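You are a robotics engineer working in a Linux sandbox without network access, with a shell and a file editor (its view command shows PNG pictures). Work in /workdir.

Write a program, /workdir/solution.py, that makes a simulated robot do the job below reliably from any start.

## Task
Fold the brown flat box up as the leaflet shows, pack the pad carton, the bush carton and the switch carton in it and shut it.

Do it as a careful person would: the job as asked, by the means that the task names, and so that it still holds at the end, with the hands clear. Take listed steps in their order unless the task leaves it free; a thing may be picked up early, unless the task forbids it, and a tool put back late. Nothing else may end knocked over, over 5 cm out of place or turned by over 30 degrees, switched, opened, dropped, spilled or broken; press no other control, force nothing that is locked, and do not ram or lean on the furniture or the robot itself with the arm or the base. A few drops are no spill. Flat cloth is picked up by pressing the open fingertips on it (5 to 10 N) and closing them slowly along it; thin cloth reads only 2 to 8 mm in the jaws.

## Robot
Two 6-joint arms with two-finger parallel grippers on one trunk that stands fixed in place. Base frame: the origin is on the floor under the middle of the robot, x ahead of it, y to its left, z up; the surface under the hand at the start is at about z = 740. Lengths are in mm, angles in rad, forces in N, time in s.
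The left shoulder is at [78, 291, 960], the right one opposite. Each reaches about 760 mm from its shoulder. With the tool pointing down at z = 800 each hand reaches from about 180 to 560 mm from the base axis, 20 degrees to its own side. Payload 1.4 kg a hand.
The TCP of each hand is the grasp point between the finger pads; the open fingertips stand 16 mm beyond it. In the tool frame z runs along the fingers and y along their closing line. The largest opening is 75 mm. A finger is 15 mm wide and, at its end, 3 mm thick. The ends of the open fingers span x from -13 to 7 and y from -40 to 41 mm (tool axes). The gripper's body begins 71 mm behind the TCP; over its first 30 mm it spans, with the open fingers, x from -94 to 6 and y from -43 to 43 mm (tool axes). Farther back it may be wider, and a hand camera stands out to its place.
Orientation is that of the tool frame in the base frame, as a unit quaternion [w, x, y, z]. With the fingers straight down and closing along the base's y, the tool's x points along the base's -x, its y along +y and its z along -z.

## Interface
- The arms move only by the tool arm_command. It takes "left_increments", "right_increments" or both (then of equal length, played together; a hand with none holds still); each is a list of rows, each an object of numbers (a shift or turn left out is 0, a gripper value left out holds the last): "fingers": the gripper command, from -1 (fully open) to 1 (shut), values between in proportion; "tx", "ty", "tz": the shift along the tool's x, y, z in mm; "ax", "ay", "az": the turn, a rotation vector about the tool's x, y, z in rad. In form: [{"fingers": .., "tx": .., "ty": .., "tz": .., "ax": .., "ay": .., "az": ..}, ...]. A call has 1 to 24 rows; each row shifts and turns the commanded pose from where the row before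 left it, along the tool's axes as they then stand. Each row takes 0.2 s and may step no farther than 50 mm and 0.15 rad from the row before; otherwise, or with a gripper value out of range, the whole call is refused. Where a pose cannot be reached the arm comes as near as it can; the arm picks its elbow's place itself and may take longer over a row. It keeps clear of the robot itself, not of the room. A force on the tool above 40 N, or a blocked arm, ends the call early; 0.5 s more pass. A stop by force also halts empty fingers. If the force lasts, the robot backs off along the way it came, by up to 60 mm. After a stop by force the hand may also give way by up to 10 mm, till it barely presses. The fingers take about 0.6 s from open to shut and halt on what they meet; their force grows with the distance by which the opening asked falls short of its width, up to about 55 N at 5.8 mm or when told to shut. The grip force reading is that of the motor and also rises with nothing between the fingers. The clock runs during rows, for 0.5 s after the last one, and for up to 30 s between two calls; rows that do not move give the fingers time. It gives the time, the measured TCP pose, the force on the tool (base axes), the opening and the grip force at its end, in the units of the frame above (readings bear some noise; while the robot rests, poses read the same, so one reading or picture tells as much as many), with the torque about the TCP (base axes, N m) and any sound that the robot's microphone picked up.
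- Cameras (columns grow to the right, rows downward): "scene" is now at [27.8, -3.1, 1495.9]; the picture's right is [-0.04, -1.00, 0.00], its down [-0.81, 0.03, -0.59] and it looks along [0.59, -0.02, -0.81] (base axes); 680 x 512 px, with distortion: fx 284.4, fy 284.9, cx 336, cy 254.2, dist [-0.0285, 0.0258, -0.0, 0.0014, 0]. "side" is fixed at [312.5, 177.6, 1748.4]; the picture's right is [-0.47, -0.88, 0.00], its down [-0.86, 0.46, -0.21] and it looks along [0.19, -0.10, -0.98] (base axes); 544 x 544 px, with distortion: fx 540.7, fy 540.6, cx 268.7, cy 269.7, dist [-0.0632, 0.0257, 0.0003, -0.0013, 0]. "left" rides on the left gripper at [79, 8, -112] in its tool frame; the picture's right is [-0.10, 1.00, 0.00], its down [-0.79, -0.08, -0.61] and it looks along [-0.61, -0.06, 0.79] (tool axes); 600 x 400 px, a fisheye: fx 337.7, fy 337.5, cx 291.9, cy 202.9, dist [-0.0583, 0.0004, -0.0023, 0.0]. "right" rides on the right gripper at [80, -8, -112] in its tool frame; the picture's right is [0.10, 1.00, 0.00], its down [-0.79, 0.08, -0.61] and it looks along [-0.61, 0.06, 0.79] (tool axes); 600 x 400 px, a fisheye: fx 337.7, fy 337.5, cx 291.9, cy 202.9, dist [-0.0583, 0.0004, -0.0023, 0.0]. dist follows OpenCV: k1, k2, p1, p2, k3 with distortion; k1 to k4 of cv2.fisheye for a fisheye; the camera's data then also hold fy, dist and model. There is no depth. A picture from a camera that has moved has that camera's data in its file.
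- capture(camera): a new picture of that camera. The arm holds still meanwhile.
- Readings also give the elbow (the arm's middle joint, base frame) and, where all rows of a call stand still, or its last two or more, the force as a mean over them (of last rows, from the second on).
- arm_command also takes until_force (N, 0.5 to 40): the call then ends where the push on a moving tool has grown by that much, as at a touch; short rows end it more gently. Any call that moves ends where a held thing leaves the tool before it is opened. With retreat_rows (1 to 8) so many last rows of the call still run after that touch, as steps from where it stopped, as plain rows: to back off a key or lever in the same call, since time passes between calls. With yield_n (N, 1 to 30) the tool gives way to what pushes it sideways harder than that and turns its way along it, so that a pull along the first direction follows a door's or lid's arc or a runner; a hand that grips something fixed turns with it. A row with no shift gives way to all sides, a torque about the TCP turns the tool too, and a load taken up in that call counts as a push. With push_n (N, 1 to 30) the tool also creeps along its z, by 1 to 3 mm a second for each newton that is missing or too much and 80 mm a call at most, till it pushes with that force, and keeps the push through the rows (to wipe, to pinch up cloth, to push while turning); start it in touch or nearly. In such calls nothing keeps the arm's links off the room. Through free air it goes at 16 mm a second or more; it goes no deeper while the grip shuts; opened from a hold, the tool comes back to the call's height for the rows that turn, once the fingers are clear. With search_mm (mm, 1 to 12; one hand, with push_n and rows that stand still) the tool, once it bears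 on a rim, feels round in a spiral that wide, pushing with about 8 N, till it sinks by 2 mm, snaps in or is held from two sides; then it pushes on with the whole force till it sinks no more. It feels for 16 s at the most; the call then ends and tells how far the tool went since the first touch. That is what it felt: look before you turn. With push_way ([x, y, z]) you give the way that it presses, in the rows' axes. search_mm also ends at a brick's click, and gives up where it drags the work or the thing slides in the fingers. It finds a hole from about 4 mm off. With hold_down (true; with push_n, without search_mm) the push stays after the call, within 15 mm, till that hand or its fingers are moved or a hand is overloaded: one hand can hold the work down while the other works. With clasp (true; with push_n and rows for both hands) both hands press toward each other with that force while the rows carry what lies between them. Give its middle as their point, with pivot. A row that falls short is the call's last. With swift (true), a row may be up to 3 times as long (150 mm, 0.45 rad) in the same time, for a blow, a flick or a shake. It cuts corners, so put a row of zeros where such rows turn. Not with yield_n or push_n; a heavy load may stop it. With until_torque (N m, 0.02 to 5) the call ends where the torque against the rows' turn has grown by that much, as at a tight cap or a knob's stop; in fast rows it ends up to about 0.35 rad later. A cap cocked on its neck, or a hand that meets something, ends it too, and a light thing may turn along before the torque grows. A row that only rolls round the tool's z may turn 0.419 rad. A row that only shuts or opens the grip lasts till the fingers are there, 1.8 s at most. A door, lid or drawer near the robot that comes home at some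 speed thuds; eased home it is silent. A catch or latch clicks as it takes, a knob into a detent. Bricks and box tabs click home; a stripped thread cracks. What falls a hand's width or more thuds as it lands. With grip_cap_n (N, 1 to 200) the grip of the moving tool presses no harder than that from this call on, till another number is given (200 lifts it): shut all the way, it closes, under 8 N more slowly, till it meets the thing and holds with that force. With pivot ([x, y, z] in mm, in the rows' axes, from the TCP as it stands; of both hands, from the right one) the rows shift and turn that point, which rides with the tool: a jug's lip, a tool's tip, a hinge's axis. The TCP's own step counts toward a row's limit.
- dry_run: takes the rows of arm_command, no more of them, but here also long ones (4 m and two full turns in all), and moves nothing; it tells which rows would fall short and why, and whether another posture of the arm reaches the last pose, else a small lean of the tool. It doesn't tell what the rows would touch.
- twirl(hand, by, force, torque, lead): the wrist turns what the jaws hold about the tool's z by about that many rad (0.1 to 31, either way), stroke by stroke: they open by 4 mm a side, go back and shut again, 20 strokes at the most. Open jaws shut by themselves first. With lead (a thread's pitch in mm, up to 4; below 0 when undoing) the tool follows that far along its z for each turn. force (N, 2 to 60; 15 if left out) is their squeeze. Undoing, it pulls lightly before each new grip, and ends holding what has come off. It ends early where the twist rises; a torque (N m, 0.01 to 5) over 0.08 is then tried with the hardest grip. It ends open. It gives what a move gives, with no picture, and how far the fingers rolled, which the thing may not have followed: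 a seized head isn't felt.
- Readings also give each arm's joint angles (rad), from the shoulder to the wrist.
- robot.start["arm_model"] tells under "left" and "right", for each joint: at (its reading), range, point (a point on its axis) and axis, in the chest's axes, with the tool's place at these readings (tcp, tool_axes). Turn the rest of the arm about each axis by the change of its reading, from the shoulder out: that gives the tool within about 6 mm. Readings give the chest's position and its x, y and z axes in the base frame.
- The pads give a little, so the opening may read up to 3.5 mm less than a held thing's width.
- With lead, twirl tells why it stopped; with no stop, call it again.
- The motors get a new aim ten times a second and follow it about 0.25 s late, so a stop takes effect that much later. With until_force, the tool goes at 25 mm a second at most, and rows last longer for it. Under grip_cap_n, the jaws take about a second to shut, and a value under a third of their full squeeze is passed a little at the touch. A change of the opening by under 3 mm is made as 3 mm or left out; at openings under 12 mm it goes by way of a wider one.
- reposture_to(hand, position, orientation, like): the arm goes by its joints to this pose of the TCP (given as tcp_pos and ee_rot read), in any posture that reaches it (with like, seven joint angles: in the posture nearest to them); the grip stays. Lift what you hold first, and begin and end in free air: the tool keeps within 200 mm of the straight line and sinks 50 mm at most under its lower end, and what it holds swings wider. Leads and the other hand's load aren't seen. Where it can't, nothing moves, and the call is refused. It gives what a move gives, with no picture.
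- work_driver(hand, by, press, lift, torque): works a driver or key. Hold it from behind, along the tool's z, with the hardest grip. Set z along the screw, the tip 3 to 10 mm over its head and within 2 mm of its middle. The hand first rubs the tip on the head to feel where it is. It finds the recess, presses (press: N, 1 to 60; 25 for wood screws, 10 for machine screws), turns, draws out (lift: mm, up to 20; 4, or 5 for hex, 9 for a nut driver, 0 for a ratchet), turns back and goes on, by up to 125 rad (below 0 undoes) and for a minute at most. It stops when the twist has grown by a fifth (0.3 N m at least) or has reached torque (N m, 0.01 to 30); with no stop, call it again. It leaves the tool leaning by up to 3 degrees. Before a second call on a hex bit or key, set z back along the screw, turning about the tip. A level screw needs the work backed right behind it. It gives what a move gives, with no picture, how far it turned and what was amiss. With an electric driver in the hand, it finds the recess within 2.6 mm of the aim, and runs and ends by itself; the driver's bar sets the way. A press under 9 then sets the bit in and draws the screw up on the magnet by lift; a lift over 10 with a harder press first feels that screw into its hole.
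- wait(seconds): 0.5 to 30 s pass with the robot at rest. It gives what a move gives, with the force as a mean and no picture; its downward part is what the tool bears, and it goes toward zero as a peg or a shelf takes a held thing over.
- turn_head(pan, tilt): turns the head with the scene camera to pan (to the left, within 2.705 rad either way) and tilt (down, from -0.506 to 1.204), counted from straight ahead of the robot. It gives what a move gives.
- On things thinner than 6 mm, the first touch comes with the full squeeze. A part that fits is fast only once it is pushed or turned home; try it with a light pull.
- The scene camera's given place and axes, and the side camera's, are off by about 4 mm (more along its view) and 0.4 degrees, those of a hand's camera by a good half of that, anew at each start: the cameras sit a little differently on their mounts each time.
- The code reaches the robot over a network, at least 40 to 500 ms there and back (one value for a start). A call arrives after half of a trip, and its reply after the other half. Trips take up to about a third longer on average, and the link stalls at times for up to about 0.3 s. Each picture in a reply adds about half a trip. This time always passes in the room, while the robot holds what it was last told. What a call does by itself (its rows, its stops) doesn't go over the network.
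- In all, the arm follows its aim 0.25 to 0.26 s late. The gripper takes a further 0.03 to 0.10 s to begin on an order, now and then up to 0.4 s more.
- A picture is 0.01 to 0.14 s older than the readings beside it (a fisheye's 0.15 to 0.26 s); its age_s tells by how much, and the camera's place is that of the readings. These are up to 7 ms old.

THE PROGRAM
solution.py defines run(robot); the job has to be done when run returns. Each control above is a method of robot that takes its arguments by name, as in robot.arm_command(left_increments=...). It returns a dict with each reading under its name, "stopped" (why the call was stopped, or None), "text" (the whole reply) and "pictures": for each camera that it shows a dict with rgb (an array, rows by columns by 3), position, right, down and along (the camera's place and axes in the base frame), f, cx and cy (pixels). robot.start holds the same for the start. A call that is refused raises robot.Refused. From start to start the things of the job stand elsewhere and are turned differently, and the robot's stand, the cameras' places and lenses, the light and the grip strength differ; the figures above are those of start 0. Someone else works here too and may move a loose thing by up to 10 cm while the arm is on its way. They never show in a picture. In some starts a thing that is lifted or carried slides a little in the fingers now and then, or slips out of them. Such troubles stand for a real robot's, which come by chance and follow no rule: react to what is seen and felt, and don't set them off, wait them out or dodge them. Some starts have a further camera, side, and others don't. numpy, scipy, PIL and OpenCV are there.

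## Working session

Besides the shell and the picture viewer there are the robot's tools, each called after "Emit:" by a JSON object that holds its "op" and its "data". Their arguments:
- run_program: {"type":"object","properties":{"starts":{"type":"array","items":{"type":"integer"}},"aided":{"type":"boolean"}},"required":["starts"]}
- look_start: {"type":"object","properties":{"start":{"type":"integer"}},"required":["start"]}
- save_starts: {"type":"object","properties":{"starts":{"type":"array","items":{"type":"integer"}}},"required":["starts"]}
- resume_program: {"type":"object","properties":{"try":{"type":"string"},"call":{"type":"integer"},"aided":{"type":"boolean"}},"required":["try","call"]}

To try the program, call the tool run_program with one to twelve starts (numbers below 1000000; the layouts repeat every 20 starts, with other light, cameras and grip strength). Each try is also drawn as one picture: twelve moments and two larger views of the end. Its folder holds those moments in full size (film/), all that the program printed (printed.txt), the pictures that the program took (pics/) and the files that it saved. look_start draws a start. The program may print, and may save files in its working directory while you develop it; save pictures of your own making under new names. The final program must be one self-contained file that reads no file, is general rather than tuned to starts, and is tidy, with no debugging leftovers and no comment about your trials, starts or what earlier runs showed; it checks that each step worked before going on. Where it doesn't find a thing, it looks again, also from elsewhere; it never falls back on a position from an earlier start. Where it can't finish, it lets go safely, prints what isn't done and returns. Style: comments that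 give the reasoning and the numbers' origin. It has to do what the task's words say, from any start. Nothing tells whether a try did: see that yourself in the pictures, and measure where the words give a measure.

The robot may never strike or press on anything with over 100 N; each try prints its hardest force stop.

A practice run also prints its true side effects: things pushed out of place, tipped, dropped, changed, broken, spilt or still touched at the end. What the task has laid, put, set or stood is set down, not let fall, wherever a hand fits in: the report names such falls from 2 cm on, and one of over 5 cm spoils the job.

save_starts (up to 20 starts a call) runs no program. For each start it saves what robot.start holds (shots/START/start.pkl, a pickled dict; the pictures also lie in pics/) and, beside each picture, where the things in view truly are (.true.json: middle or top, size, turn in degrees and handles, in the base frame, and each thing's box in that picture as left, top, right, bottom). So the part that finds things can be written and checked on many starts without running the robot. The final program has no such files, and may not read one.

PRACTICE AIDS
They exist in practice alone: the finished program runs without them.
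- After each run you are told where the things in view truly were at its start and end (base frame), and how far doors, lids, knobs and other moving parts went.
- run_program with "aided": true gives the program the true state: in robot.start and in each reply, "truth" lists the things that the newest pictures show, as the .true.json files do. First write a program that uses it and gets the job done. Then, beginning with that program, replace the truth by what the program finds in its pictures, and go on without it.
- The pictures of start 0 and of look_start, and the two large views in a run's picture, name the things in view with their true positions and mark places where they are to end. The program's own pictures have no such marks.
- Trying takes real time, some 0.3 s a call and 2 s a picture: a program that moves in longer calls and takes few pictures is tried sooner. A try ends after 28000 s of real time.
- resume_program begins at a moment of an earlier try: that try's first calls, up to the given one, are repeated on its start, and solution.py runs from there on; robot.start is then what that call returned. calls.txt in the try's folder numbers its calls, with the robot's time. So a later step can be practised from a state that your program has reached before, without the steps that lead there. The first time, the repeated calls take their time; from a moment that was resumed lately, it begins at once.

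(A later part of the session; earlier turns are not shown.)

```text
truly, parts that move: brown flat box lid flap turns from 90 (shut) to 0 (open) degrees: 0 at the start, -19.7 to 123.9 on the way, 86.5 at the end; brown flat box lid turns from 90 (shut) to 0 (open) degrees: 0 at the start, -1.7 to 93.3 on the way, 93.3 at the end; brown flat box left lid wing turns from 90 (shut) to 0 (open) degrees: 0 at the start, -1.2 to 158.6 on the way, 94.1 at the end; brown flat box front wall turns from 90 (shut) to 0 (open) degrees: -0 at the start, -7.9 to 90.6 on the way, 89.5 at the end; brown flat box right lid wing turns from 90 (shut) to 0 (open) degrees: 0 at the start, 0 to 157.6 on the way, 93.6 at the end; brown flat box wall top turns from 90 (shut) to 0 (open) degrees: -0 at the start, -0.2 to 98.6 on the way, 83.5 at the end; brown flat box back wall turns from 90 (shut) to 0 (open) degrees: -0 at the start, -7.4 to 90.5 on the way, 87.6 at the end; brown flat box right side turns from 90 (shut) to 0 (open) degrees: 0 at the start, 0 to 149.5 on the way, 90.8 at the end
The box is folded, packed and shut.

start 1003: the program ran to its end; ended at 1022 s after 514 calls; force stops 0; side effects: none; picture: runs/111_start1003/film.png
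truly, at the start (base frame, mm): brown flat box middle [371.0, -137.0, 741.0], turned 152.0 degrees; pad carton middle [528.0, 155.0, 748.0], turned -164.0 degrees; brown flat box inside top [371.0, -138.0, 743.0], turned 152.0 degrees; bush carton middle [579.0, -421.0, 750.0], turned -161.0 degrees; switch carton middle [492.0, -386.0, 751.0], turned 1.0 degrees; brown flat box right front ear middle [306.0, 10.0, 741.0], turned to -0.0 degrees (shut 90.0, open 0.0); brown flat box right side middle [260.0, -76.0, 741.0], turned to 0.0 degrees (shut 90.0, open 0.0); brown flat box front wall middle [418.0, -51.0, 741.0], turned to -0.0 degrees (shut 90.0, open 0.0); brown flat box wall top middle [431.0, -26.0, 741.0], turned to -0.0 degrees (shut 90.0, open 0.0); brown flat box inner wall middle [445.0, -1.0, 741.0], turned to -0.0 degrees (shut 90.0, open 0.0); brown flat box right back ear middle [214.0, -161.0, 741.0], turned to 0.0 degrees (shut 90.0, open 0.0); brown flat box lid flap middle [240.0, -380.0, 741.0], turned to 0.0 degrees (shut 90.0, open 0.0); brown flat box back wall middle [325.0, -222.0, 741.0], turned to -0.0 degrees (shut 90.0, open 0.0); brown flat box left lid wing middle [382.0, -361.0, 741.0], turned to 0.0 degrees (shut 90.0, open 0.0); brown flat box lid middle [282.0, -303.0, 741.0], turned to 0.0 degrees (shut 90.0, open 0.0); brown flat box left front ear middle [530.0, -111.0, 741.0], turned to -0.0 degrees (shut 90.0, open 0.0)
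truly, at the end (base frame, mm): brown flat box middle [372.0, 6.0, 741.0], turned -180.0 degrees; pad carton middle [370.0, 2.0, 751.0], turned 90.0 degrees; brown flat box inside top [372.0, 4.0, 743.0], turned -180.0 degrees; bush carton middle [429.0, 4.0, 753.0], turned -90.0 degrees; switch carton middle [316.0, 3.0, 754.0], turned 91.0 degrees; brown flat box wall top middle [371.0, 75.0, 793.0], turned to 83.4 degrees (shut 90.0, open 0.0); brown flat box right front ear middle [299.0, 74.0, 767.0], turned to 89.6 degrees (shut 90.0, open 0.0); brown flat box front wall middle [371.0, 78.0, 767.0], turned to 89.5 degrees (shut 90.0, open 0.0); brown flat box right back ear middle [299.0, -63.0, 767.0], turned to 89.6 degrees (shut 90.0, open 0.0); brown flat box inner wall middle [371.0, 71.0, 768.0], turned to 95.7 degrees (shut 90.0, open 0.0); brown flat box back wall middle [372.0, -67.0, 767.0], turned to 87.6 degrees (shut 90.0, open 0.0); brown flat box lid flap middle [371.0, 66.0, 768.0], turned to 85.9 degrees (shut 90.0, open 0.0); brown flat box left front ear middle [443.0, 75.0, 766.0], turned to 89.6 degrees (shut 90.0, open 0.0); brown flat box left back ear middle [444.0, -62.0, 766.0], turned to 90.0 degrees (shut 90.0, open 0.0)
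truly, parts that move: brown flat box right front ear turns from 90 (shut) to 0 (open) degrees: -0 at the start, -31.9 to 165.5 on the way, 89.6 at the end; brown flat box right side turns from 90 (shut) to 0 (open) degrees: 0 at the start, 0 to 147.7 on the way, 90.3 at the end; brown flat box front wall turns from 90 (shut) to 0 (open) degrees: -0 at the start, -7.9 to 90.7 on the way, 89.5 at the end; brown flat box wall top turns from 90 (shut) to 0 (open) degrees: -0 at the start, -0.2 to 98.6 on the way, 83.4 at the end; brown flat box inner wall turns from 90 (shut) to 0 (open) degrees: -0 at the start, -0 to 110.2 on the way, 95.7 at the end; brown flat box right back ear turns from 90 (shut) to 0 (open) degrees: 0 at the start, -31.9 to 156.5 on the way, 89.6 at the end; brown flat box lid flap turns from 90 (shut) to 0 (open) degrees: 0 at the start, -20.1 to 122.7 on the way, 85.9 at the end; brown flat box back wall turns from 90 (shut) to 0 (open) degrees: -0 at the start, -10.5 to 90.5 on the way, 87.6 at the end
The box is folded, packed and shut.

start 1004: the program ran to its end; ended at 998 s after 526 calls; force stops 0; side effects: none; picture: runs/111_start1004/film.png
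truly, at the start (base frame, mm): brown flat box middle [295.0, -14.0, 741.0], turned -178.0 degrees; pad carton middle [271.0, 326.0, 748.0], turned 116.0 degrees; brown flat box inside top [295.0, -16.0, 743.0], turned -178.0 degrees; bush carton middle [503.0, -250.0, 750.0], turned -6.0 degrees; switch carton middle [396.0, -402.0, 751.0], turned 65.0 degrees; brown flat box front wall middle [291.0, 83.0, 741.0], turned to -0.0 degrees (shut 90.0, open 0.0); brown flat box wall top middle [290.0, 112.0, 741.0], turned to -0.0 degrees (shut 90.0, open 0.0); brown flat box inner wall middle [289.0, 140.0, 741.0], turned to -0.0 degrees (shut 90.0, open 0.0); brown flat box right front ear middle [164.0, 78.0, 741.0], turned to -0.0 degrees (shut 90.0, open 0.0); brown flat box right side middle [168.0, -19.0, 741.0], turned to 0.0 degrees (shut 90.0, open 0.0); brown flat box left front ear middle [418.0, 89.0, 741.0], turned to -0.0 degrees (shut 90.0, open 0.0); brown flat box lid middle [303.0, -203.0, 741.0], turned to 0.0 degrees (shut 90.0, open 0.0); brown flat box back wall middle [299.0, -111.0, 741.0], turned to -0.0 degrees (shut 90.0, open 0.0); brown flat box left side middle [422.0, -9.0, 741.0], turned to 0.0 degrees (shut 90.0, open 0.0); brown flat box right lid wing middle [187.0, -211.0, 741.0], turned to 0.0 degrees (shut 90.0, open 0.0); brown flat box lid flap middle [306.0, -291.0, 741.0], turned to 0.0 degrees (shut 90.0, open 0.0)
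truly, at the end (base frame, mm): brown flat box middle [366.0, 0.0, 741.0], turned -179.0 degrees; pad carton middle [365.0, -3.0, 751.0], turned 89.0 degrees; brown flat box inside top [366.0, -1.0, 743.0], turned -179.0 degrees; bush carton middle [424.0, 1.0, 753.0], turned 91.0 degrees; switch carton middle [308.0, -4.0, 754.0], turned -89.0 degrees; brown flat box wall top middle [365.0, 69.0, 793.0], turned to 84.0 degrees (shut 90.0, open 0.0); brown flat box right back ear middle [294.0, -68.0, 767.0], turned to 90.7 degrees (shut 90.0, open 0.0); brown flat box right front ear middle [293.0, 68.0, 767.0], turned to 89.6 degrees (shut 90.0, open 0.0); brown flat box back wall middle [366.0, -72.0, 767.0], turned to 87.7 degrees (shut 90.0, open 0.0); brown flat box front wall middle [365.0, 72.0, 767.0], turned to 89.5 degrees (shut 90.0, open 0.0); brown flat box inner wall middle [365.0, 65.0, 768.0], turned to 95.2 degrees (shut 90.0, open 0.0); brown flat box lid flap middle [365.0, 61.0, 769.0], turned to 86.5 degrees (shut 90.0, open 0.0); brown flat box left front ear middle [437.0, 70.0, 767.0], turned to 89.6 degrees (shut 90.0, open 0.0); brown flat box left back ear middle [439.0, -67.0, 767.0], turned to 90.4 degrees (shut 90.0, open 0.0)
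truly, parts that move: brown flat box front wall turns from 90 (shut) to 0 (open) degrees: -0 at the start, -7.5 to 90.8 on the way, 89.5 at the end; brown flat box wall top turns from 90 (shut) to 0 (open) degrees: -0 at the start, -0.2 to 98.3 on the way, 84 at the end; brown flat box inner wall turns from 90 (shut) to 0 (open) degrees: -0 at the start, -0 to 110.1 on the way, 95.2 at the end; brown flat box right front ear turns from 90 (shut) to 0 (open) degrees: -0 at the start, -23.2 to 166.2 on the way, 89.6 at the end; brown flat box right side turns from 90 (shut) to 0 (open) degrees: 0 at the start, 0 to 144.5 on the way, 90.3 at the end; brown flat box left front ear turns from 90 (shut) to 0 (open) degrees: -0 at the start, -45.3 to 153.7 on the way, 89.6 at the end; brown flat box lid turns from 90 (shut) to 0 (open) degrees: 0 at the start, -2 to 93.3 on the way, 93.3 at the end; brown flat box back wall turns from 90 (shut) to 0 (open) degrees: -0 at the start, -1.3 to 90.5 on the way, 87.7 at the end
pack the pad carton: the left hand shut on nothing
pack the pad carton: the pad carton does not lie in the box
The box is folded, packed and shut.

start 1005: the program ran to its end; ended at 1208 s after 595 calls; force stops 1, the hardest at 40 N; side effects: none; picture: runs/111_start1005/film.png
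truly, at the start (base frame, mm): brown flat box middle [336.0, -81.0, 741.0], turned 167.0 degrees; pad carton middle [535.0, 195.0, 748.0], turned -36.0 degrees; brown flat box inside top [336.0, -83.0, 743.0], turned 167.0 degrees; bush carton middle [541.0, -308.0, 750.0], turned -63.0 degrees; switch carton middle [542.0, -86.0, 751.0], turned -76.0 degrees; brown flat box back wall middle [314.0, -176.0, 741.0], turned to -0.0 degrees (shut 90.0, open 0.0); brown flat box lid middle [294.0, -265.0, 741.0], turned to -0.0 degrees (shut 90.0, open 0.0); brown flat box left back ear middle [438.0, -204.0, 741.0], turned to 0.0 degrees (shut 90.0, open 0.0); brown flat box right front ear middle [234.0, 43.0, 741.0], turned to -0.0 degrees (shut 90.0, open 0.0); brown flat box left lid wing middle [406.0, -294.0, 741.0], turned to 0.0 degrees (shut 90.0, open 0.0); brown flat box wall top middle [365.0, 42.0, 741.0], turned to -0.0 degrees (shut 90.0, open 0.0); brown flat box front wall middle [358.0, 14.0, 741.0], turned to -0.0 degrees (shut 90.0, open 0.0); brown flat box inner wall middle [371.0, 70.0, 741.0], turned to -0.0 degrees (shut 90.0, open 0.0); brown flat box left side middle [460.0, -110.0, 741.0], turned to 0.0 degrees (shut 90.0, open 0.0); brown flat box right back ear middle [191.0, -147.0, 741.0], turned to 0.0 degrees (shut 90.0, open 0.0); brown flat box right side middle [212.0, -52.0, 741.0], turned to 0.0 degrees (shut 90.0, open 0.0)
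truly, at the end (base frame, mm): brown flat box middle [367.0, 0.0, 741.0], turned 179.0 degrees; pad carton middle [367.0, -4.0, 751.0], turned -90.0 degrees; brown flat box inside top [367.0, -1.0, 743.0], turned 179.0 degrees; switch carton middle [308.0, 2.0, 754.0], turned 90.0 degrees; brown flat box wall top middle [368.0, 69.0, 793.0], turned to 83.7 degrees (shut 90.0, open 0.0); brown flat box right front ear middle [296.0, 69.0, 767.0], turned to 89.6 degrees (shut 90.0, open 0.0); brown flat box front wall middle [368.0, 72.0, 767.0], turned to 89.5 degrees (shut 90.0, open 0.0); brown flat box inner wall middle [368.0, 65.0, 768.0], turned to 95.4 degrees (shut 90.0, open 0.0); brown flat box lid flap middle [368.0, 61.0, 769.0], turned to 86.5 degrees (shut 90.0, open 0.0); brown flat box right back ear middle [294.0, -66.0, 767.0], turned to 91.6 degrees (shut 90.0, open 0.0); brown flat box back wall middle [367.0, -72.0, 767.0], turned to 87.8 degrees (shut 90.0, open 0.0); brown flat box left front ear middle [440.0, 68.0, 766.0], turned to 89.6 degrees (shut 90.0, open 0.0); brown flat box left back ear middle [439.0, -69.0, 766.0], turned to 89.5 degrees (shut 90.0, open 0.0)
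truly, parts that move: brown flat box back wall turns from 90 (shut) to 0 (open) degrees: -0 at the start, -9.8 to 90.5 on the way, 87.8 at the end; brown flat box lid turns from 90 (shut) to 0 (open) degrees: -0 at the start, -1.6 to 93.3 on the way, 93.3 at the end; brown flat box left back ear turns from 90 (shut) to 0 (open) degrees: 0 at the start, -73.1 to 150.2 on the way, 89.5 at the end; brown flat box right front ear turns from 90 (shut) to 0 (open) degrees: -0 at the start, -35.5 to 166 on the way, 89.6 at the end; brown flat box left lid wing turns from 90 (shut) to 0 (open) degrees: 0 at the start, -0.4 to 157.7 on the way, 91.9 at the end; brown flat box wall top turns from 90 (shut) to 0 (open) degrees: -0 at the start, -0.3 to 98.4 on the way, 83.7 at the end; brown flat box front wall turns from 90 (shut) to 0 (open) degrees: -0 at the start, -5.8 to 90.7 on the way, 89.5 at the end; brown flat box inner wall turns from 90 (shut) to 0 (open) degrees: -0 at the start, -0 to 110.3 on the way, 95.4 at the end
fold in the back ears: stopped in row 16 (left hand): the force on the tool passed its limit at 40 N (the readings are from after the stop); the commanded pose is now the measured one
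fold in the back ears: ('ear', -1, 1) stands at -16 degrees
The box is folded, packed and shut.

start 1006: the program ran to its end; ended at 773 s after 386 calls; force stops 0; side effects: none; picture: runs/111_start1006/film.png
truly, at the start (base frame, mm): brown flat box middle [304.0, -101.0, 741.0], turned 169.0 degrees; pad carton middle [392.0, 236.0, 748.0], turned -143.0 degrees; brown flat box inside top [304.0, -103.0, 743.0], turned 169.0 degrees; bush carton middle [342.0, -546.0, 750.0], turned 17.0 degrees; switch carton middle [469.0, -445.0, 751.0], turned 177.0 degrees; brown flat box front wall middle [323.0, -6.0, 741.0], turned to -0.0 degrees (shut 90.0, open 0.0); brown flat box wall top middle [329.0, 22.0, 741.0], turned to -0.0 degrees (shut 90.0, open 0.0); brown flat box left lid wing middle [380.0, -313.0, 741.0], turned to 0.0 degrees (shut 90.0, open 0.0); brown flat box inner wall middle [334.0, 50.0, 741.0], turned to -0.0 degrees (shut 90.0, open 0.0); brown flat box lid middle [267.0, -287.0, 741.0], turned to -0.0 degrees (shut 90.0, open 0.0); brown flat box right front ear middle [198.0, 19.0, 741.0], turned to -0.0 degrees (shut 90.0, open 0.0); brown flat box lid flap middle [250.0, -373.0, 741.0], turned to 0.0 degrees (shut 90.0, open 0.0); brown flat box left back ear middle [410.0, -221.0, 741.0], turned to 0.0 degrees (shut 90.0, open 0.0); brown flat box right side middle [179.0, -76.0, 741.0], turned to 0.0 degrees (shut 90.0, open 0.0); brown flat box back wall middle [285.0, -197.0, 741.0], turned to -0.0 degrees (shut 90.0, open 0.0); brown flat box left front ear middle [448.0, -31.0, 741.0], turned to -0.0 degrees (shut 90.0, open 0.0)
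truly, at the end (base frame, mm): brown flat box middle [378.0, 7.0, 742.0], turned -180.0 degrees; pad carton middle [389.0, 292.0, 748.0], turned -140.0 degrees; brown flat box inside top [378.0, 6.0, 743.0], turned -180.0 degrees; bush carton middle [342.0, -546.0, 750.0], turned 17.0 degrees; switch carton middle [469.0, -445.0, 751.0], turned 177.0 degrees; brown flat box lid flap middle [378.0, -269.0, 742.0], turned to 0.2 degrees (shut 90.0, open 0.0); brown flat box right lid wing middle [262.0, -185.0, 742.0], turned to 0.1 degrees (shut 90.0, open 0.0); brown flat box lid middle [378.0, -182.0, 742.0], turned to 0.0 degrees (shut 90.0, open 0.0); brown flat box inner wall middle [377.0, 162.0, 742.0], turned to 0.1 degrees (shut 90.0, open 0.0); brown flat box wall top middle [377.0, 134.0, 742.0], turned to -0.1 degrees (shut 90.0, open 0.0); brown flat box left lid wing middle [494.0, -185.0, 742.0], turned to 0.2 degrees (shut 90.0, open 0.0); brown flat box front wall middle [377.0, 105.0, 742.0], turned to 0.0 degrees (shut 90.0, open 0.0); brown flat box right back ear middle [269.0, -89.0, 767.0], turned to -13.3 degrees (shut 90.0, open 0.0); brown flat box right front ear middle [304.0, 74.0, 768.0], turned to 93.4 degrees (shut 90.0, open 0.0); brown flat box back wall middle [378.0, -90.0, 742.0], turned to -0.0 degrees (shut 90.0, open 0.0); brown flat box left front ear middle [496.0, 98.0, 768.0], turned to -41.9 degrees (shut 90.0, open 0.0)
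truly, parts that move: brown flat box front wall turns from 90 (shut) to 0 (open) degrees: -0 at the start, -0 to 0.2 on the way, 0 at the end; brown flat box wall top turns from 90 (shut) to 0 (open) degrees: -0 at the start, -0.2 to -0 on the way, -0.1 at the end; brown flat box left lid wing turns from 90 (shut) to 0 (open) degrees: 0 at the start, 0 to 0.2 on the way, 0.2 at the end; brown flat box inner wall turns from 90 (shut) to 0 (open) degrees: -0 at the start, -0 to 0.2 on the way, 0.1 at the end; brown flat box lid turns from 90 (shut) to 0 (open) degrees: -0 at the start, -0.2 to -0 on the way, 0 at the end; brown flat box right front ear turns from 90 (shut) to 0 (open) degrees: -0 at the start, -28.8 to 164.9 on the way, 93.4 at the end; brown flat box lid flap turns from 90 (shut) to 0 (open) degrees: 0 at the start, 0 to 0.2 on the way, 0.2 at the end; brown flat box left back ear turns from 90 (shut) to 0 (open) degrees: 0 at the start, -75.1 to 0.1 on the way, -41.9 at the end
fold in the front ears: the left hand shut on nothing
fold in the front ears: ('ear', -1, -1) stands at -43 degrees
fold in the front ears: the left hand shut on nothing
fold in the front ears: ('ear', -1, -1) stands at -43 degrees
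fold in the front ears: the left hand shut on nothing
fold in the front ears: ('ear', -1, -1) stands at -43 degrees
fold in the front ears: the left hand shut on nothing
fold in the front ears: ('ear', -1, -1) stands at -43 degrees
fold in the front ears: the left hand shut on nothing
fold in the front ears: ('ear', -1, -1) stands at -43 degrees
fold in the front ears: the left hand shut on nothing
fold in the front ears: ('ear', -1, -1) stands at -43 degrees
Not done: fold in the front ears, fold in the back ears, roll the front wall over, fold up the back, fold in the wings, fold in the flap, pack the pad carton, pack the bush carton, pack the switch carton, shut the lid

start 1007: the program ran to its end; ended at 1067 s after 525 calls; force stops 0; side effects: none; picture: runs/111_start1007/film.png
truly, at the start (base frame, mm): brown flat box middle [361.0, 99.0, 741.0], turned 149.0 degrees; pad carton middle [445.0, 377.0, 748.0], turned -62.0 degrees; brown flat box inside top [360.0, 98.0, 743.0], turned 149.0 degrees; bush carton middle [536.0, -180.0, 750.0], turned 156.0 degrees; switch carton middle [427.0, -210.0, 751.0], turned -123.0 degrees; brown flat box right side middle [252.0, 165.0, 741.0], turned to 0.0 degrees (shut 90.0, open 0.0); brown flat box right front ear middle [303.0, 249.0, 741.0], turned to -0.0 degrees (shut 90.0, open 0.0); brown flat box front wall middle [411.0, 182.0, 741.0], turned to -0.0 degrees (shut 90.0, open 0.0); brown flat box right back ear middle [202.0, 83.0, 741.0], turned to 0.0 degrees (shut 90.0, open 0.0); brown flat box wall top middle [426.0, 207.0, 741.0], turned to -0.0 degrees (shut 90.0, open 0.0); brown flat box back wall middle [310.0, 16.0, 741.0], turned to -0.0 degrees (shut 90.0,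 open 0.0); brown flat box inner wall middle [441.0, 231.0, 741.0], turned to -0.0 degrees (shut 90.0, open 0.0); brown flat box right lid wing middle [161.0, -5.0, 741.0], turned to 0.0 degrees (shut 90.0, open 0.0); brown flat box left side middle [469.0, 33.0, 741.0], turned to 0.0 degrees (shut 90.0, open 0.0); brown flat box left front ear middle [520.0, 116.0, 741.0], turned to -0.0 degrees (shut 90.0, open 0.0); brown flat box lid middle [262.0, -62.0, 741.0], turned to -0.0 degrees (shut 90.0, open 0.0)
truly, at the end (base frame, mm): brown flat box middle [364.0, 0.0, 741.0], turned -179.0 degrees; pad carton middle [359.0, -4.0, 751.0], turned -90.0 degrees; brown flat box inside top [364.0, -1.0, 743.0], turned -179.0 degrees; bush carton middle [416.0, 1.0, 753.0], turned -89.0 degrees; switch carton middle [306.0, 2.0, 754.0], turned 91.0 degrees; brown flat box wall top middle [363.0, 69.0, 793.0], turned to 83.5 degrees (shut 90.0, open 0.0); brown flat box right back ear middle [292.0, -69.0, 766.0], turned to 90.0 degrees (shut 90.0, open 0.0); brown flat box back wall middle [364.0, -72.0, 767.0], turned to 87.6 degrees (shut 90.0, open 0.0); brown flat box right front ear middle [291.0, 68.0, 766.0], turned to 89.6 degrees (shut 90.0, open 0.0); brown flat box front wall middle [363.0, 72.0, 767.0], turned to 89.5 degrees (shut 90.0, open 0.0); brown flat box inner wall middle [363.0, 65.0, 768.0], turned to 95.6 degrees (shut 90.0, open 0.0); brown flat box lid flap middle [363.0, 60.0, 769.0], turned to 86.4 degrees (shut 90.0, open 0.0); brown flat box left front ear middle [434.0, 69.0, 766.0], turned to 89.6 degrees (shut 90.0, open 0.0); brown flat box left back ear middle [437.0, -67.0, 766.0], turned to 90.0 degrees (shut 90.0, open 0.0)
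truly, parts that move: brown flat box right side turns from 90 (shut) to 0 (open) degrees: 0 at the start, 0 to 146.7 on the way, 91.1 at the end; brown flat box right front ear turns from 90 (shut) to 0 (open) degrees: -0 at the start, -27.9 to 166.1 on the way, 89.6 at the end; brown flat box front wall turns from 90 (shut) to 0 (open) degrees: -0 at the start, -6.6 to 90.8 on the way, 89.5 at the end; brown flat box right back ear turns from 90 (shut) to 0 (open) degrees: 0 at the start, -27.9 to 157.1 on the way, 90 at the end; brown flat box wall top turns from 90 (shut) to 0 (open) degrees: -0 at the start, -0.3 to 98.7 on the way, 83.5 at the end; brown flat box back wall turns from 90 (shut) to 0 (open) degrees: -0 at the start, -5.2 to 90.5 on the way, 87.6 at the end; brown flat box inner wall turns from 90 (shut) to 0 (open) degrees: -0 at the start, -0 to 110 on the way, 95.6 at the end; brown flat box right lid wing turns from 90 (shut) to 0 (open) degrees: 0 at the start, 0 to 155.8 on the way, 91.9 at the end
The box is folded, packed and shut.

start 1008: the program ran to its end; ended at 1086 s after 517 calls; force stops 0; side effects: none; picture: runs/111_start1008/film.png
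truly, at the start (base frame, mm): brown flat box middle [375.0, -43.0, 741.0], turned 166.0 degrees; pad carton middle [607.0, 274.0, 748.0], turned -127.0 degrees; brown flat box inside top [374.0, -45.0, 743.0], turned 166.0 degrees; bush carton middle [419.0, -402.0, 750.0], turned -11.0 degrees; switch carton middle [446.0, -513.0, 751.0], turned 72.0 degrees; brown flat box lid middle [330.0, -227.0, 741.0], turned to -0.0 degrees (shut 90.0, open 0.0); brown flat box right front ear middle [275.0, 82.0, 741.0], turned to -0.0 degrees (shut 90.0, open 0.0); brown flat box right side middle [251.0, -13.0, 741.0], turned to 0.0 degrees (shut 90.0, open 0.0); brown flat box lid flap middle [309.0, -312.0, 741.0], turned to 0.0 degrees (shut 90.0, open 0.0); brown flat box back wall middle [352.0, -138.0, 741.0], turned to -0.0 degrees (shut 90.0, open 0.0); brown flat box right lid wing middle [216.0, -202.0, 741.0], turned to 0.0 degrees (shut 90.0, open 0.0); brown flat box front wall middle [398.0, 51.0, 741.0], turned to -0.0 degrees (shut 90.0, open 0.0); brown flat box left lid wing middle [442.0, -258.0, 741.0], turned to 0.0 degrees (shut 90.0, open 0.0); brown flat box wall top middle [405.0, 79.0, 741.0], turned to -0.0 degrees (shut 90.0, open 0.0); brown flat box inner wall middle [411.0, 107.0, 741.0], turned to -0.0 degrees (shut 90.0, open 0.0); brown flat box right back ear middle [228.0, -107.0, 741.0], turned to 0.0 degrees (shut 90.0, open 0.0)
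truly, at the end (base frame, mm): brown flat box middle [370.0, 3.0, 741.0], turned -180.0 degrees; pad carton middle [371.0, 2.0, 751.0], turned 91.0 degrees; brown flat box inside top [370.0, 2.0, 743.0], turned -180.0 degrees; bush carton middle [429.0, 2.0, 753.0], turned 91.0 degrees; switch carton middle [314.0, 2.0, 754.0], turned -90.0 degrees; brown flat box wall top middle [370.0, 72.0, 793.0], turned to 82.5 degrees (shut 90.0, open 0.0); brown flat box right front ear middle [298.0, 71.0, 767.0], turned to 89.6 degrees (shut 90.0, open 0.0); brown flat box front wall middle [370.0, 75.0, 767.0], turned to 89.5 degrees (shut 90.0, open 0.0); brown flat box inner wall middle [370.0, 68.0, 768.0], turned to 96.6 degrees (shut 90.0, open 0.0); brown flat box back wall middle [371.0, -69.0, 767.0], turned to 87.6 degrees (shut 90.0, open 0.0); brown flat box lid flap middle [370.0, 64.0, 769.0], turned to 86.5 degrees (shut 90.0, open 0.0); brown flat box left front ear middle [441.0, 72.0, 766.0], turned to 89.6 degrees (shut 90.0, open 0.0); brown flat box left back ear middle [443.0, -64.0, 766.0], turned to 90.4 degrees (shut 90.0, open 0.0)
truly, parts that move: brown flat box lid turns from 90 (shut) to 0 (open) degrees: -0 at the start, -1.5 to 93.3 on the way, 93.3 at the end; brown flat box right front ear turns from 90 (shut) to 0 (open) degrees: -0 at the start, -29.6 to 164.9 on the way, 89.6 at the end; brown flat box right side turns from 90 (shut) to 0 (open) degrees: 0 at the start, 0 to 147.2 on the way, 90.6 at the end; brown flat box lid flap turns from 90 (shut) to 0 (open) degrees: 0 at the start, -20.3 to 122.8 on the way, 86.5 at the end; brown flat box back wall turns from 90 (shut) to 0 (open) degrees: -0 at the start, -11.3 to 90.5 on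 the way, 87.6 at the end; brown flat box right lid wing turns from 90 (shut) to 0 (open) degrees: 0 at the start, 0 to 156.8 on the way, 92.1 at the end; brown flat box front wall turns from 90 (shut) to 0 (open) degrees: -0 at the start, -6.6 to 90.7 on the way, 89.5 at the end; brown flat box left lid wing turns from 90 (shut) to 0 (open) degrees: 0 at the start, 0 to 156.8 on the way, 92.8 at the end
pack the pad carton: a finger has come down on the pad carton
pack the pad carton: the pad carton does not lie in the box
The box is folded, packed and shut.

start 1009: the program ran to its end; ended at 1058 s after 540 calls; force stops 0; side effects: none; picture: runs/111_start1009/film.png
truly, at the start (base frame, mm): brown flat box middle [355.0, 121.0, 741.0], turned -165.0 degrees; pad carton middle [384.0, 497.0, 748.0], turned -124.0 degrees; brown flat box inside top [356.0, 120.0, 743.0], turned -165.0 degrees; bush carton middle [355.0, -316.0, 750.0], turned -28.0 degrees; switch carton middle [445.0, -251.0, 751.0], turned 69.0 degrees; brown flat box right lid wing middle [294.0, -95.0, 741.0], turned to 0.0 degrees (shut 90.0, open 0.0); brown flat box front wall middle [329.0, 215.0, 741.0], turned to -0.0 degrees (shut 90.0, open 0.0); brown flat box right side middle [233.0, 87.0, 741.0], turned to 0.0 degrees (shut 90.0, open 0.0); brown flat box wall top middle [322.0, 243.0, 741.0], turned to -0.0 degrees (shut 90.0, open 0.0); brown flat box right front ear middle [207.0, 181.0, 741.0], turned to -0.0 degrees (shut 90.0, open 0.0); brown flat box lid middle [406.0, -61.0, 741.0], turned to -0.0 degrees (shut 90.0, open 0.0); brown flat box inner wall middle [314.0, 270.0, 741.0], turned to -0.0 degrees (shut 90.0, open 0.0); brown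 flat box lid flap middle [429.0, -145.0, 741.0], turned to 0.0 degrees (shut 90.0, open 0.0); brown flat box right back ear middle [259.0, -6.0, 741.0], turned to 0.0 degrees (shut 90.0, open 0.0); brown flat box back wall middle [381.0, 28.0, 741.0], turned to -0.0 degrees (shut 90.0, open 0.0); brown flat box left side middle [478.0, 155.0, 741.0], turned to 0.0 degrees (shut 90.0, open 0.0)
truly, at the end (base frame, mm): brown flat box middle [369.0, 2.0, 741.0], turned -179.0 degrees; pad carton middle [371.0, -1.0, 751.0], turned 89.0 degrees; brown flat box inside top [369.0, 0.0, 743.0], turned -179.0 degrees; bush carton middle [428.0, 2.0, 753.0], turned 92.0 degrees; switch carton middle [312.0, -1.0, 754.0], turned -89.0 degrees; brown flat box wall top middle [368.0, 70.0, 793.0], turned to 81.6 degrees (shut 90.0, open 0.0); brown flat box right back ear middle [297.0, -67.0, 767.0], turned to 90.0 degrees (shut 90.0, open 0.0); brown flat box front wall middle [368.0, 73.0, 767.0], turned to 89.5 degrees (shut 90.0, open 0.0); brown flat box back wall middle [370.0, -71.0, 767.0], turned to 87.6 degrees (shut 90.0, open 0.0); brown flat box inner wall middle [368.0, 66.0, 768.0], turned to 97.5 degrees (shut 90.0, open 0.0); brown flat box lid flap middle [368.0, 62.0, 770.0], turned to 86.6 degrees (shut 90.0, open 0.0); brown flat box left front ear middle [440.0, 71.0, 766.0], turned to 89.6 degrees (shut 90.0, open 0.0); brown flat box left back ear middle [442.0, -66.0, 766.0], turned to 90.0 degrees (shut 90.0, open 0.0)
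truly, parts that move: brown flat box right lid wing turns from 90 (shut) to 0 (open) degrees: 0 at the start, 0 to 155.9 on the way, 92.7 at the end; brown flat box front wall turns from 90 (shut) to 0 (open) degrees: -0 at the start, -5.8 to 90.7 on the way, 89.5 at the end; brown flat box right side turns from 90 (shut) to 0 (open) degrees: 0 at the start, 0 to 155.2 on the way, 90.8 at the end; brown flat box wall top turns from 90 (shut) to 0 (open) degrees: -0 at the start, -0.2 to 98.6 on the way, 81.6 at the end; brown flat box right front ear turns from 90 (shut) to 0 (open) degrees: -0 at the start, -60.1 to 164.3 on the way, 89.6 at the end; brown flat box lid turns from 90 (shut) to 0 (open) degrees: -0 at the start, -1.3 to 93.1 on the way, 93.1 at the end; brown flat box inner wall turns from 90 (shut) to 0 (open) degrees: -0 at the start, -0 to 117.2 on the way, 97.5 at the end; brown flat box lid flap turns from 90 (shut) to 0 (open) degrees: 0 at the start, -20.1 to 123.9 on the way, 86.6 at the end
The box is folded, packed and shut.
```

```bash
cd /workdir; cp solution.py /tmp/solution_111.py; cat src/i_fold.py
```

```text
# ---------------------------------------------------------------- folding the tray

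# The least angles at which the creases have to rest. A side that leans out holds its ears up under
# the top, an ear that stands out jams the wall that is raised against it, and a wing lands on the
# side instead of going in behind it. The flap only needs a start.
LEAST = {"side": 84, "ear": 84, "wing": 72, "flap": 55}


def is_folded(cell, crease):
    return cell.belief.angle(crease) >= LEAST[crease if crease in LEAST else crease[0]]


def check_creases(cell, creases, *groups):
    """Measures these groups of creases, or else these creases one by one, and checks the latter."""
    cell.inspect(*groups or [[crease] for crease in creases])
    for crease in creases:
        if not is_folded(cell, crease):
            raise Trouble(f"{crease} stands at {cell.belief.angle(crease):.0f} degrees")


def work_places(cell):
    """Where the flat blank lies for its far side, its near side, the ears and front, and the back.

    Both arms reach its middle at about 370. The far side has to stay clear of the leaflet, the
    near side's edge (152 from the middle) has to lie on the bench, and so has most of the base.
    """
    edge = cell.bench_edge
    return {"far": cell.place(max(335, edge + 75), 30), "near": cell.place(max(385, edge + 170), 30),
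            "front": cell.place(368), "back": cell.place(385, 0, 15)}


def overfold_side(cell, sweep, start, top):
    """Takes a side from start up and over to top, holds it there and lets it come back upright."""
    arm, crease = sweep.arm, sweep.crease
    depth = min(12, crease.at(51, start)[2] - TABLE - 1.5)

    def on_pad(angle):
        return crease.at(51, angle) + sweep.axes[:, 2] * np.interp(angle, (25, 70), (depth, 14))

    def push(angle):
        """The pad's friction lets its push on the edge point 25 degrees above level at the most.

        A further push toward the crease turns nothing, but keeps the pad from sliding off.
        """
        rise = 25 - 0.4 * max(0, angle - 30)
        lever = np.interp(angle, (65, 80), (51, 45)) * np.sin((angle + rise) * DEG)
        inward = np.interp(angle, (48, 84), (2.5, 0))
        return 0.9 * YIELD_TORQUE / lever * crease.way(180 - rise) - inward * crease.way(angle)

    cell.go(arm, sweep.step(on_pad(start) + crease.way() * 7, speed=60), sweep.step(on_pad(start), push(start), 40))
    for angle in (30, 48, 66, 84):
        if angle > start:
            sweep.to(angle, on_pad(angle), push(angle), (0.6, 0))
    radius = np.clip(sweep.reached()[0], 30, 38)

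    def tip(angle, torque, turn=90):
        return crease.at(radius, angle), crease.way(angle + turn) * torque / radius

    for angle in (102, 120, 137):
        sweep.to(angle, *tip(angle, 0.95 * YIELD_TORQUE), (0.6, 0))
    # From 136 degrees on the ears meet the flat walls and bend back, which takes ever more torque.
    for torque in range(220, 571, 70):
        angle = max(angle + 0.7, sweep.reached()[1] + 1)
        cell.go(arm, sweep.step(*tip(angle, torque, 100)))
        if sweep.reached()[1] > top:
            break
    cell.pause(12)
    cell.go(arm, sweep.step(*tip(angle, YIELD_TORQUE)),
            *[sweep.step(*tip(back, YIELD_TORQUE * max(0, back - 90) / 60), 100) for back in (135, 119, 103, 88, 72)],
            sweep.step(crease.at(35, 70) + crease.plane(5, 50)))


def fold_side(cell, which):
    """The back hand holds the base down in line with the push, and the front hand folds."""
    near, arm = which == "near", cell.front
    sx = cell.mirror if near else -cell.mirror
    name = ("side", sx)
    if is_folded(cell, name):
        return
    bring(cell, work_places(cell)[which])
    cell.park(arm)
    hold = Hold(cell, cell.back, (-40 * sx, 47), stance(cell, *(95, 21) if near else (110, 16)), 50)
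    crease = Crease(cell, 101.5 * sx, -28, (sx, 0))
    # Pitched, the hand's body stays on its own arm's side of the holding hand.
    axes, start = crease.hand(6, cell.way(0, -1), -30), cell.belief.angle(name)
    sweep = Sweep(cell, arm, crease, axes, crease.pad_corner(axes, 50), 0.5)
    if start < 9:
        # On the near side, an upright hand gives least under the push and the lift together.
        spot, pitch = (-15, 0) if near else (-25, -30)
        start = flick(cell, Crease(cell, 101.5 * sx, spot, (sx, 0)), crease.hand(6, cell.way(0, -1), pitch),
                      50, 50.9, 7, (10, 23, 38), hold)
        cell.go(arm, sweep.step(crease.at(60, start)))
    else:
        cell.go(arm, arm.off(sweep.step(crease.at(58, start), opening=50), UP * 70))
        cell.look(arm)
        hold.press(17, crease.way() * 2)
    overfold_side(cell, sweep, start, 148 if start < 60 else 152)
    hold.leave()
    cell.belief.expect(name, 87, 5)
    for sy in (1, -1):
        cell.belief.expect(("ear", sx, sy), -30, 15)
    cell.belief.shaken(5, 1)


def fold_ears(cell, sy):
    """Each arm folds the two ears at its own end, while the other holds the blank's other end."""
    arm = cell.back if sy > 0 else cell.front
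    bring(cell, work_places(cell)["front"])
    cell.park(arm)
    hold = Hold(cell, cell.other(arm), (0, -160 if sy > 0 else 200), stance(cell, 180 + 80 * sy, 12), 70)
    hold.press(15)
    for sx in (cell.mirror, -cell.mirror):
        name = ("ear", sx, sy)
        if not is_folded(cell, name):
            roll_over(cell, arm, name, (131.5 * sx, 68 * sy), (0, sy), (sx, 0), 41, 166, 6, (0, -10, 10))
    hold.leave()


class FrontWall(Crease):
    """The front hand's poses as it rolls the front wall over the ears, with its fingers as a fork.

    Each is given by a fingertip's place in mm out and up from the crease, the hand's slant, the
    opening, and the force outward and upward that the creases then need.
    """

    # First the inner fingertip bends the inner wall down.
    BEND = [(0, 84, 20, 4, -2, 0), (-10, 84, 25, 44, -3, -1), (-20, 75, 30, 46, -3, -3),
            (-24, 63, 35, 44, -1, -5), (-23, 52, 35, 38, 0, -8)]
    # Then the hand rights itself about the outer fingertip, which keeps the front wall upright.
    PIVOT = [(37, 45, -3, -7), (30, 42, -3, -6), (23, 39, -4, -5), (12, 34, -5, -4), (0, 29, -6, -3)]
    # It leans on inward, so that the inner fingertip lifts the tabs over the floor as it shuts.
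    TUCK = [(-8, 30, -5, -1), (-15, 32, -4, 0), (-15, 26, -4, 0), (-15, 21, -4, 0)]

    def __init__(self, cell):
        super().__init__(cell, 0, -71.5, (0, -1))

    def step(self, out, up, slant, opening, force_out=0.0, force_up=0.0, outer=True, depth=0.0):
        axes = self.hand(slant)
        point = self.fingertip(axes, opening, outer) - UP * depth
        return Step(self.hinge + self.plane(out, up), axes, point, opening,
                    self.plane(force_out, force_up), 60 if outer else 100)

    def under_edge(self, angle, force=0.0, gap=0.0):
        """The flat strip's edge lies on the back of the shut fingers, 22 mm above their end."""
        cos, sin = np.cos(angle * DEG), np.sin(angle * DEG)
        return self.step(106 * cos + 0.5 + gap, 106 * sin - 20.7, 20, 4, -force * sin, force * cos, False)

    def behind_wall(self, angle, force=0.0, gap=0.0):
        """The outer fingertip on the wall. The inner one is over the strip, however that is bent."""
        return self.step(30 * np.cos(angle * DEG) + CARD / 2 + gap, 30 * np.sin(angle * DEG), 60, 55, -force)

    def astride(self, *row, gap=0.0, depth=31.0):
        """The outer finger's pad on the upright wall's top edge."""
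        return self.step(CARD / 2 + gap, 52.5, *row, depth=depth)

    def squeeze(self, force, slant, down=0.0, depth=31.0):
        step = replace(self.astride(slant, 10 - slant / 2, -4, -down, depth=depth), opening=0)
        self.cell.go(self.cell.front, step, step, grip_cap_n=force)


def bend_strip(cell, wall, start):
    """Raises the flat strip from this angle and bends its top. The fingers need a call for each row."""
    arm = cell.front
    cell.go(arm, wall.step(112, 80, 10, 40, outer=False), wall.under_edge(start + 20, gap=30),
            wall.under_edge(start, gap=10), wall.under_edge(start),
            *[wall.under_edge(*row) for row in ((35, 0.8), (50, 1.3), (65, 1.5), (80, 1.6)) if row[0] > start])
    for row in wall.BEND:
        cell.go(arm, wall.step(*row, outer=False))


def raise_bent_strip(cell, wall, start):
    arm, far = cell.front, wall.behind_wall(start, gap=70)
    cell.go(arm, arm.off(far, UP * 80), far, wall.behind_wall(start, gap=8),
            *[wall.behind_wall(angle, 2.5) for angle in (65, 78, 90) if angle > start],
            wall.step(CARD / 2, 25, 48, 50, -3, -3))


def seat_tabs(cell, wall):
    arm = cell.front
    for row in wall.PIVOT:
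        cell.go(arm, wall.step(CARD / 2, 23, *row))
    for depth, force in ((31, 35), (35, 45), (35, 55)):
        for row in wall.TUCK:
            cell.go(arm, wall.astride(*row, depth=depth))
        cell.grip(arm, wall.astride(-15, 17, -4, depth=depth), force, 5)
        # Over their slots the tabs leave the slanted jaws 14 mm open. Else they have stuck on the
        # floor, and righting the hand in a firm grip shears the inner wall up and frees them.
        for slant, widest in ((-10, 15.5), (-5, 13.5)):
            if arm.opening < widest:
                break
            wall.squeeze(55, slant, depth=depth)
        # In a light grip, the top's spring and a push down take them home.
        for slant, down in ((-8, 3), (0, 6), (0, 11), (0, 18), (0, 0)):
            if down < 10 or (arm.opening < 12 and (down < 15 or cell.clicks < 2)):
                wall.squeeze(10, slant, down, depth)
        if cell.clicks >= 2:
            break


def fold_front(cell):
    if cell.clicks:
        return
    arm, wall = cell.front, FrontWall(cell)
    angle, bent = cell.belief.angle("front"), cell.belief.angle("top") + cell.belief.angle("inner")
    bring(cell, work_places(cell)["front"])
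    hold = Hold(cell, cell.back, (0, 30), cell.back.easy_axes(cell.at(0, 30), 22, -62), 0)
    if angle + bent / 2 < 14:
        # Front wall, top and inner wall rise as one strip, as the innermost crease takes most torque.
        start = flick(cell, wall, wall.hand(6), 40, 105.5, 4, (6, 14, 24, 32, 40, 48, 55), hold)
        bend_strip(cell, wall, start - 3)
    else:
        cell.look(cell.back)
        hold.press(16)
        if bent < 35:
            bend_strip(cell, wall, angle + bent / 2 - 3)
        else:
            raise_bent_strip(cell, wall, angle)
    seat_tabs(cell, wall)
    cell.go(arm, *[wall.astride(0, 30, gap=10)] * 2, wall.step(11, 90, 0, 30), grip_cap_n=200)
    hold.leave()


def check_front(cell):
    """The tabs click as they go home. Without that the wall springs back out."""
    if not cell.clicks:
        cell.inspect(STRIP)
        raise Trouble("the tabs have not clicked home")
    # Once home, they square the sides and the ears, too.
    for name in [*STRIP, ("side", 1), ("side", -1), ("ear", 1, -1), ("ear", -1, -1)]:
        cell.belief.expect(name, {"top": 83, "inner": 97}.get(name, 90), 0.5)
    cell.park()
    cell.survey()


# ---------------------------------------------------------------- folding the lid

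class Handle:
    """The front hand holds the box by its doubled front wall, to move it and to hold it down."""

    def __init__(self, cell):
        self.cell, self.arm = cell, cell.front
        cell.go(self.arm, self.arm.off(self.step(opening=40), UP * 80))
        cell.look(self.arm)
        cell.go(self.arm, self.step(speed=80))
        cell.grip(self.arm, self.step(), 25, 5)
        self.pose = self.step()

    def step(self, **changes):
        """Toward the far side, the hand leaves the near side to its camera and clears the plate."""
        cell = self.cell
        return Step(cell.at(-55 * cell.mirror, -67.9, 24), hand_axes(-UP, cell.way(cell.mirror, 0)), **changes)

    def moved(self, turn, pivot, shift=ZERO, **changes):
        return Step(pivot + turn @ (self.pose.at - pivot) + shift, turn @ self.pose.axes, **changes)

    def press(self):
        self.cell.go(self.arm, replace(self.pose, speed=30), replace(self.pose, force=-UP * 8, speed=60))

    def carry(self, goal):
        belief, middle = self.cell.belief, self.cell.at(0, 0)
        end = self.moved(rot(UP * wrap(goal[2] - belief.mean[2])), middle, vec(*goal[:2], TABLE) - middle)
        self.cell.go(self.arm, replace(self.pose, speed=60), replace(self.pose, at=self.pose.at + UP * 8, speed=60),
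                     replace(end, at=end.at + UP * 8, speed=100))
        self.pose, belief.mean[:3] = end, goal
        belief.shaken(4, 2)
        self.press()
        if self.arm.opening < 5:
            raise Trouble("the box slipped out of the fingers")

    def let_go(self):
        self.cell.go(self.arm, replace(self.pose, speed=60), *[replace(self.pose, opening=30)] * 2,
                     self.arm.off(self.pose, UP * 70))
        self.cell.belief.shaken(2, 1)


class Lid(Crease):
    """The back wall, the lid and its flap as a chain. Their angles all count from the level."""

    def __init__(self, cell):
        super().__init__(cell, 0, 71.5, (0, 1))

    def angles(self):
        return np.cumsum([self.cell.belief.angle(name) for name in ("back", "lid", "flap")])

    def expect(self, *angles):
        for name, angle in zip(("back", "lid", "flap"), np.diff(np.r_[0, angles])):
            self.cell.belief.expect(name, angle, 6)

    def along(self, back, lid, length=133.0):
        return self.hinge + 51 * self.way(back) + length * self.way(lid)

    def by_flap(self, back, lid, flap, opening=0, pull=0.0, lift=0.0, out=18.0, shift=ZERO):
        """The back hand on the flap. It comes from 28 degrees nearer, as its wrist needs that."""
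        near = self.cell.way(self.cell.mirror, 0)
        return Step(self.along(back, lid) + out * self.way(flap) + shift,
                    hand_axes(-lean(self.way(flap), near, 28), near), TIP, opening,
                    pull * self.way(lid) + lift * self.way(lid + 90), 100)

    def take_flap(self, *angles, shift=ZERO):
        arm = self.cell.back
        self.cell.go(arm, replace(self.by_flap(*angles, 70, out=90, shift=shift), speed=FAST),
                     self.by_flap(*angles, 70, shift=shift), self.by_flap(*angles, 20, shift=shift))
        self.cell.grip(arm, self.by_flap(*angles, shift=shift), 200, 1)

    def leave_flap(self, *angles):
        arm = self.cell.back
        held = arm.opening > 1
        self.cell.go(arm, self.by_flap(*angles), *[self.by_flap(*angles, 35)] * 2, self.by_flap(*angles, 35, out=80))
        self.expect(*angles)
        self.cell.look(arm)
        self.cell.park(arm)
        if not held:
            raise Trouble("the flap slipped out of the fingers")


def is_raised(cell):
    """From 50 degrees on, a hand can get at the lid's wings."""
    return Lid(cell).angles()[1] > 50


def tip_up_flap(cell, handle, lid):
    """Tips the box onto its front edge, which lifts the flap off the bench into the other hand."""
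    pivot = cell.at(0, -73)

    def tipped(angle):
        turn = rot(cell.way(1, 0) * angle * DEG)
        return handle.moved(turn, pivot, speed=100), pivot + turn @ (lid.hinge - pivot) - lid.hinge

    cell.go(cell.front, *[tipped(angle)[0] for angle in (0, 8, 16, 24, 32)])
    # Under their own weight the back wall and the lid sag by 4 and 2 degrees.
    lid.take_flap(28, 26, 31, shift=tipped(32)[1])
    cell.move({cell.front: [tipped(angle)[0] for angle in (24, 16, 8, 0)],
               cell.back: [lid.by_flap(28, 30, 31, shift=tipped(angle)[1]) for angle in (24, 16, 8, 0)]})
    handle.press()


def raise_back(cell):
    if is_raised(cell):
        return
    handle, lid, arm = Handle(cell), Lid(cell), cell.back
    handle.carry(work_places(cell)["back"])
    cell.sees_box()
    if lid.angles()[1] < 20:
        tip_up_flap(cell, handle, lid)
    else:
        lid.take_flap(*lid.angles())
    cell.go(arm, *[lid.by_flap(back, back + 9, back + 3, pull=1.5, lift=0.8) for back in (35, 48, 60, 72, 82, 90)])
    cell.pause(3)
    # With the lid kept upright, pushing it down swings the back wall out and so folds the lid's crease.
    cell.go(arm, *[lid.by_flap(back, 100, 94, pull=pull, lift=1)
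                   for back, pull in ((75, 0), (60, -1), (45, -2.5), (28, -4))])
    cell.pause(3)
    cell.go(arm, lid.by_flap(33, 88, 88, pull=-2))
    lid.leave_flap(42, 68, 70)
    handle.let_go()


def check_back(cell):
    cell.inspect(COVER, ["flap"])
    if not is_raised(cell):
        raise Trouble("the lid has not stayed up")


def fold_wings(cell):
    """The box is turned so that the back hand reaches each wing along its crease."""
    handle = Handle(cell)
    for sx, place in ((cell.mirror, cell.place(388, 98, -21)), (-cell.mirror, cell.place(380, 100, -33))):
        if not is_folded(cell, ("wing", sx)):
            handle.carry(place)
            roll_over(cell, cell.back, ("wing", sx), (97 * sx, 224), (sx, 0), (0, 1), 31, 168, 10)
            cell.belief.expect("flap", -6, 6)  # the rolling fingers brush it backward
    cell.park(cell.back)
    handle.carry(packing_place(cell))
    handle.let_go()


def fold_flap(cell):
    """The lid is lowered while the hand rolls the flap over, as the wrist cannot follow it otherwise."""
    handle, lid, arm = Handle(cell), Lid(cell), cell.back
    if not is_folded(cell, "flap"):
        handle.carry(cell.place(395, 0, 18))
        cell.sees_box()
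        start, top = lid.angles(), vec(20, 32, 160)
        lid.take_flap(*start)
        cell.go(arm, *[lid.by_flap(*start + (top - start) * share, lift=-1.2 * share)
                       for share in np.arange(1, 9) / 8])
        cell.pause(5)
        rest = vec(23, 44, 44 + springback(top[2] - top[1]) + 2)
        cell.go(arm, *[lid.by_flap(*angles) for angles in np.linspace(top, rest, 5)[1:]])
        lid.leave_flap(*rest)
    handle.carry(packing_place(cell))
    handle.let_go()


def packing_place(cell):
    """Within both arms' reach with upright hands, and wholly on the bench."""
    return cell.place(max(368, cell.bench_edge + 110))


def put_box_back(cell):
    """Gives whether the box had been moved from there."""
    if lies_at(cell, packing_place(cell), 25, 8):
        return False
    handle = Handle(cell)
    handle.carry(packing_place(cell))
    handle.let_go()
    return True
```

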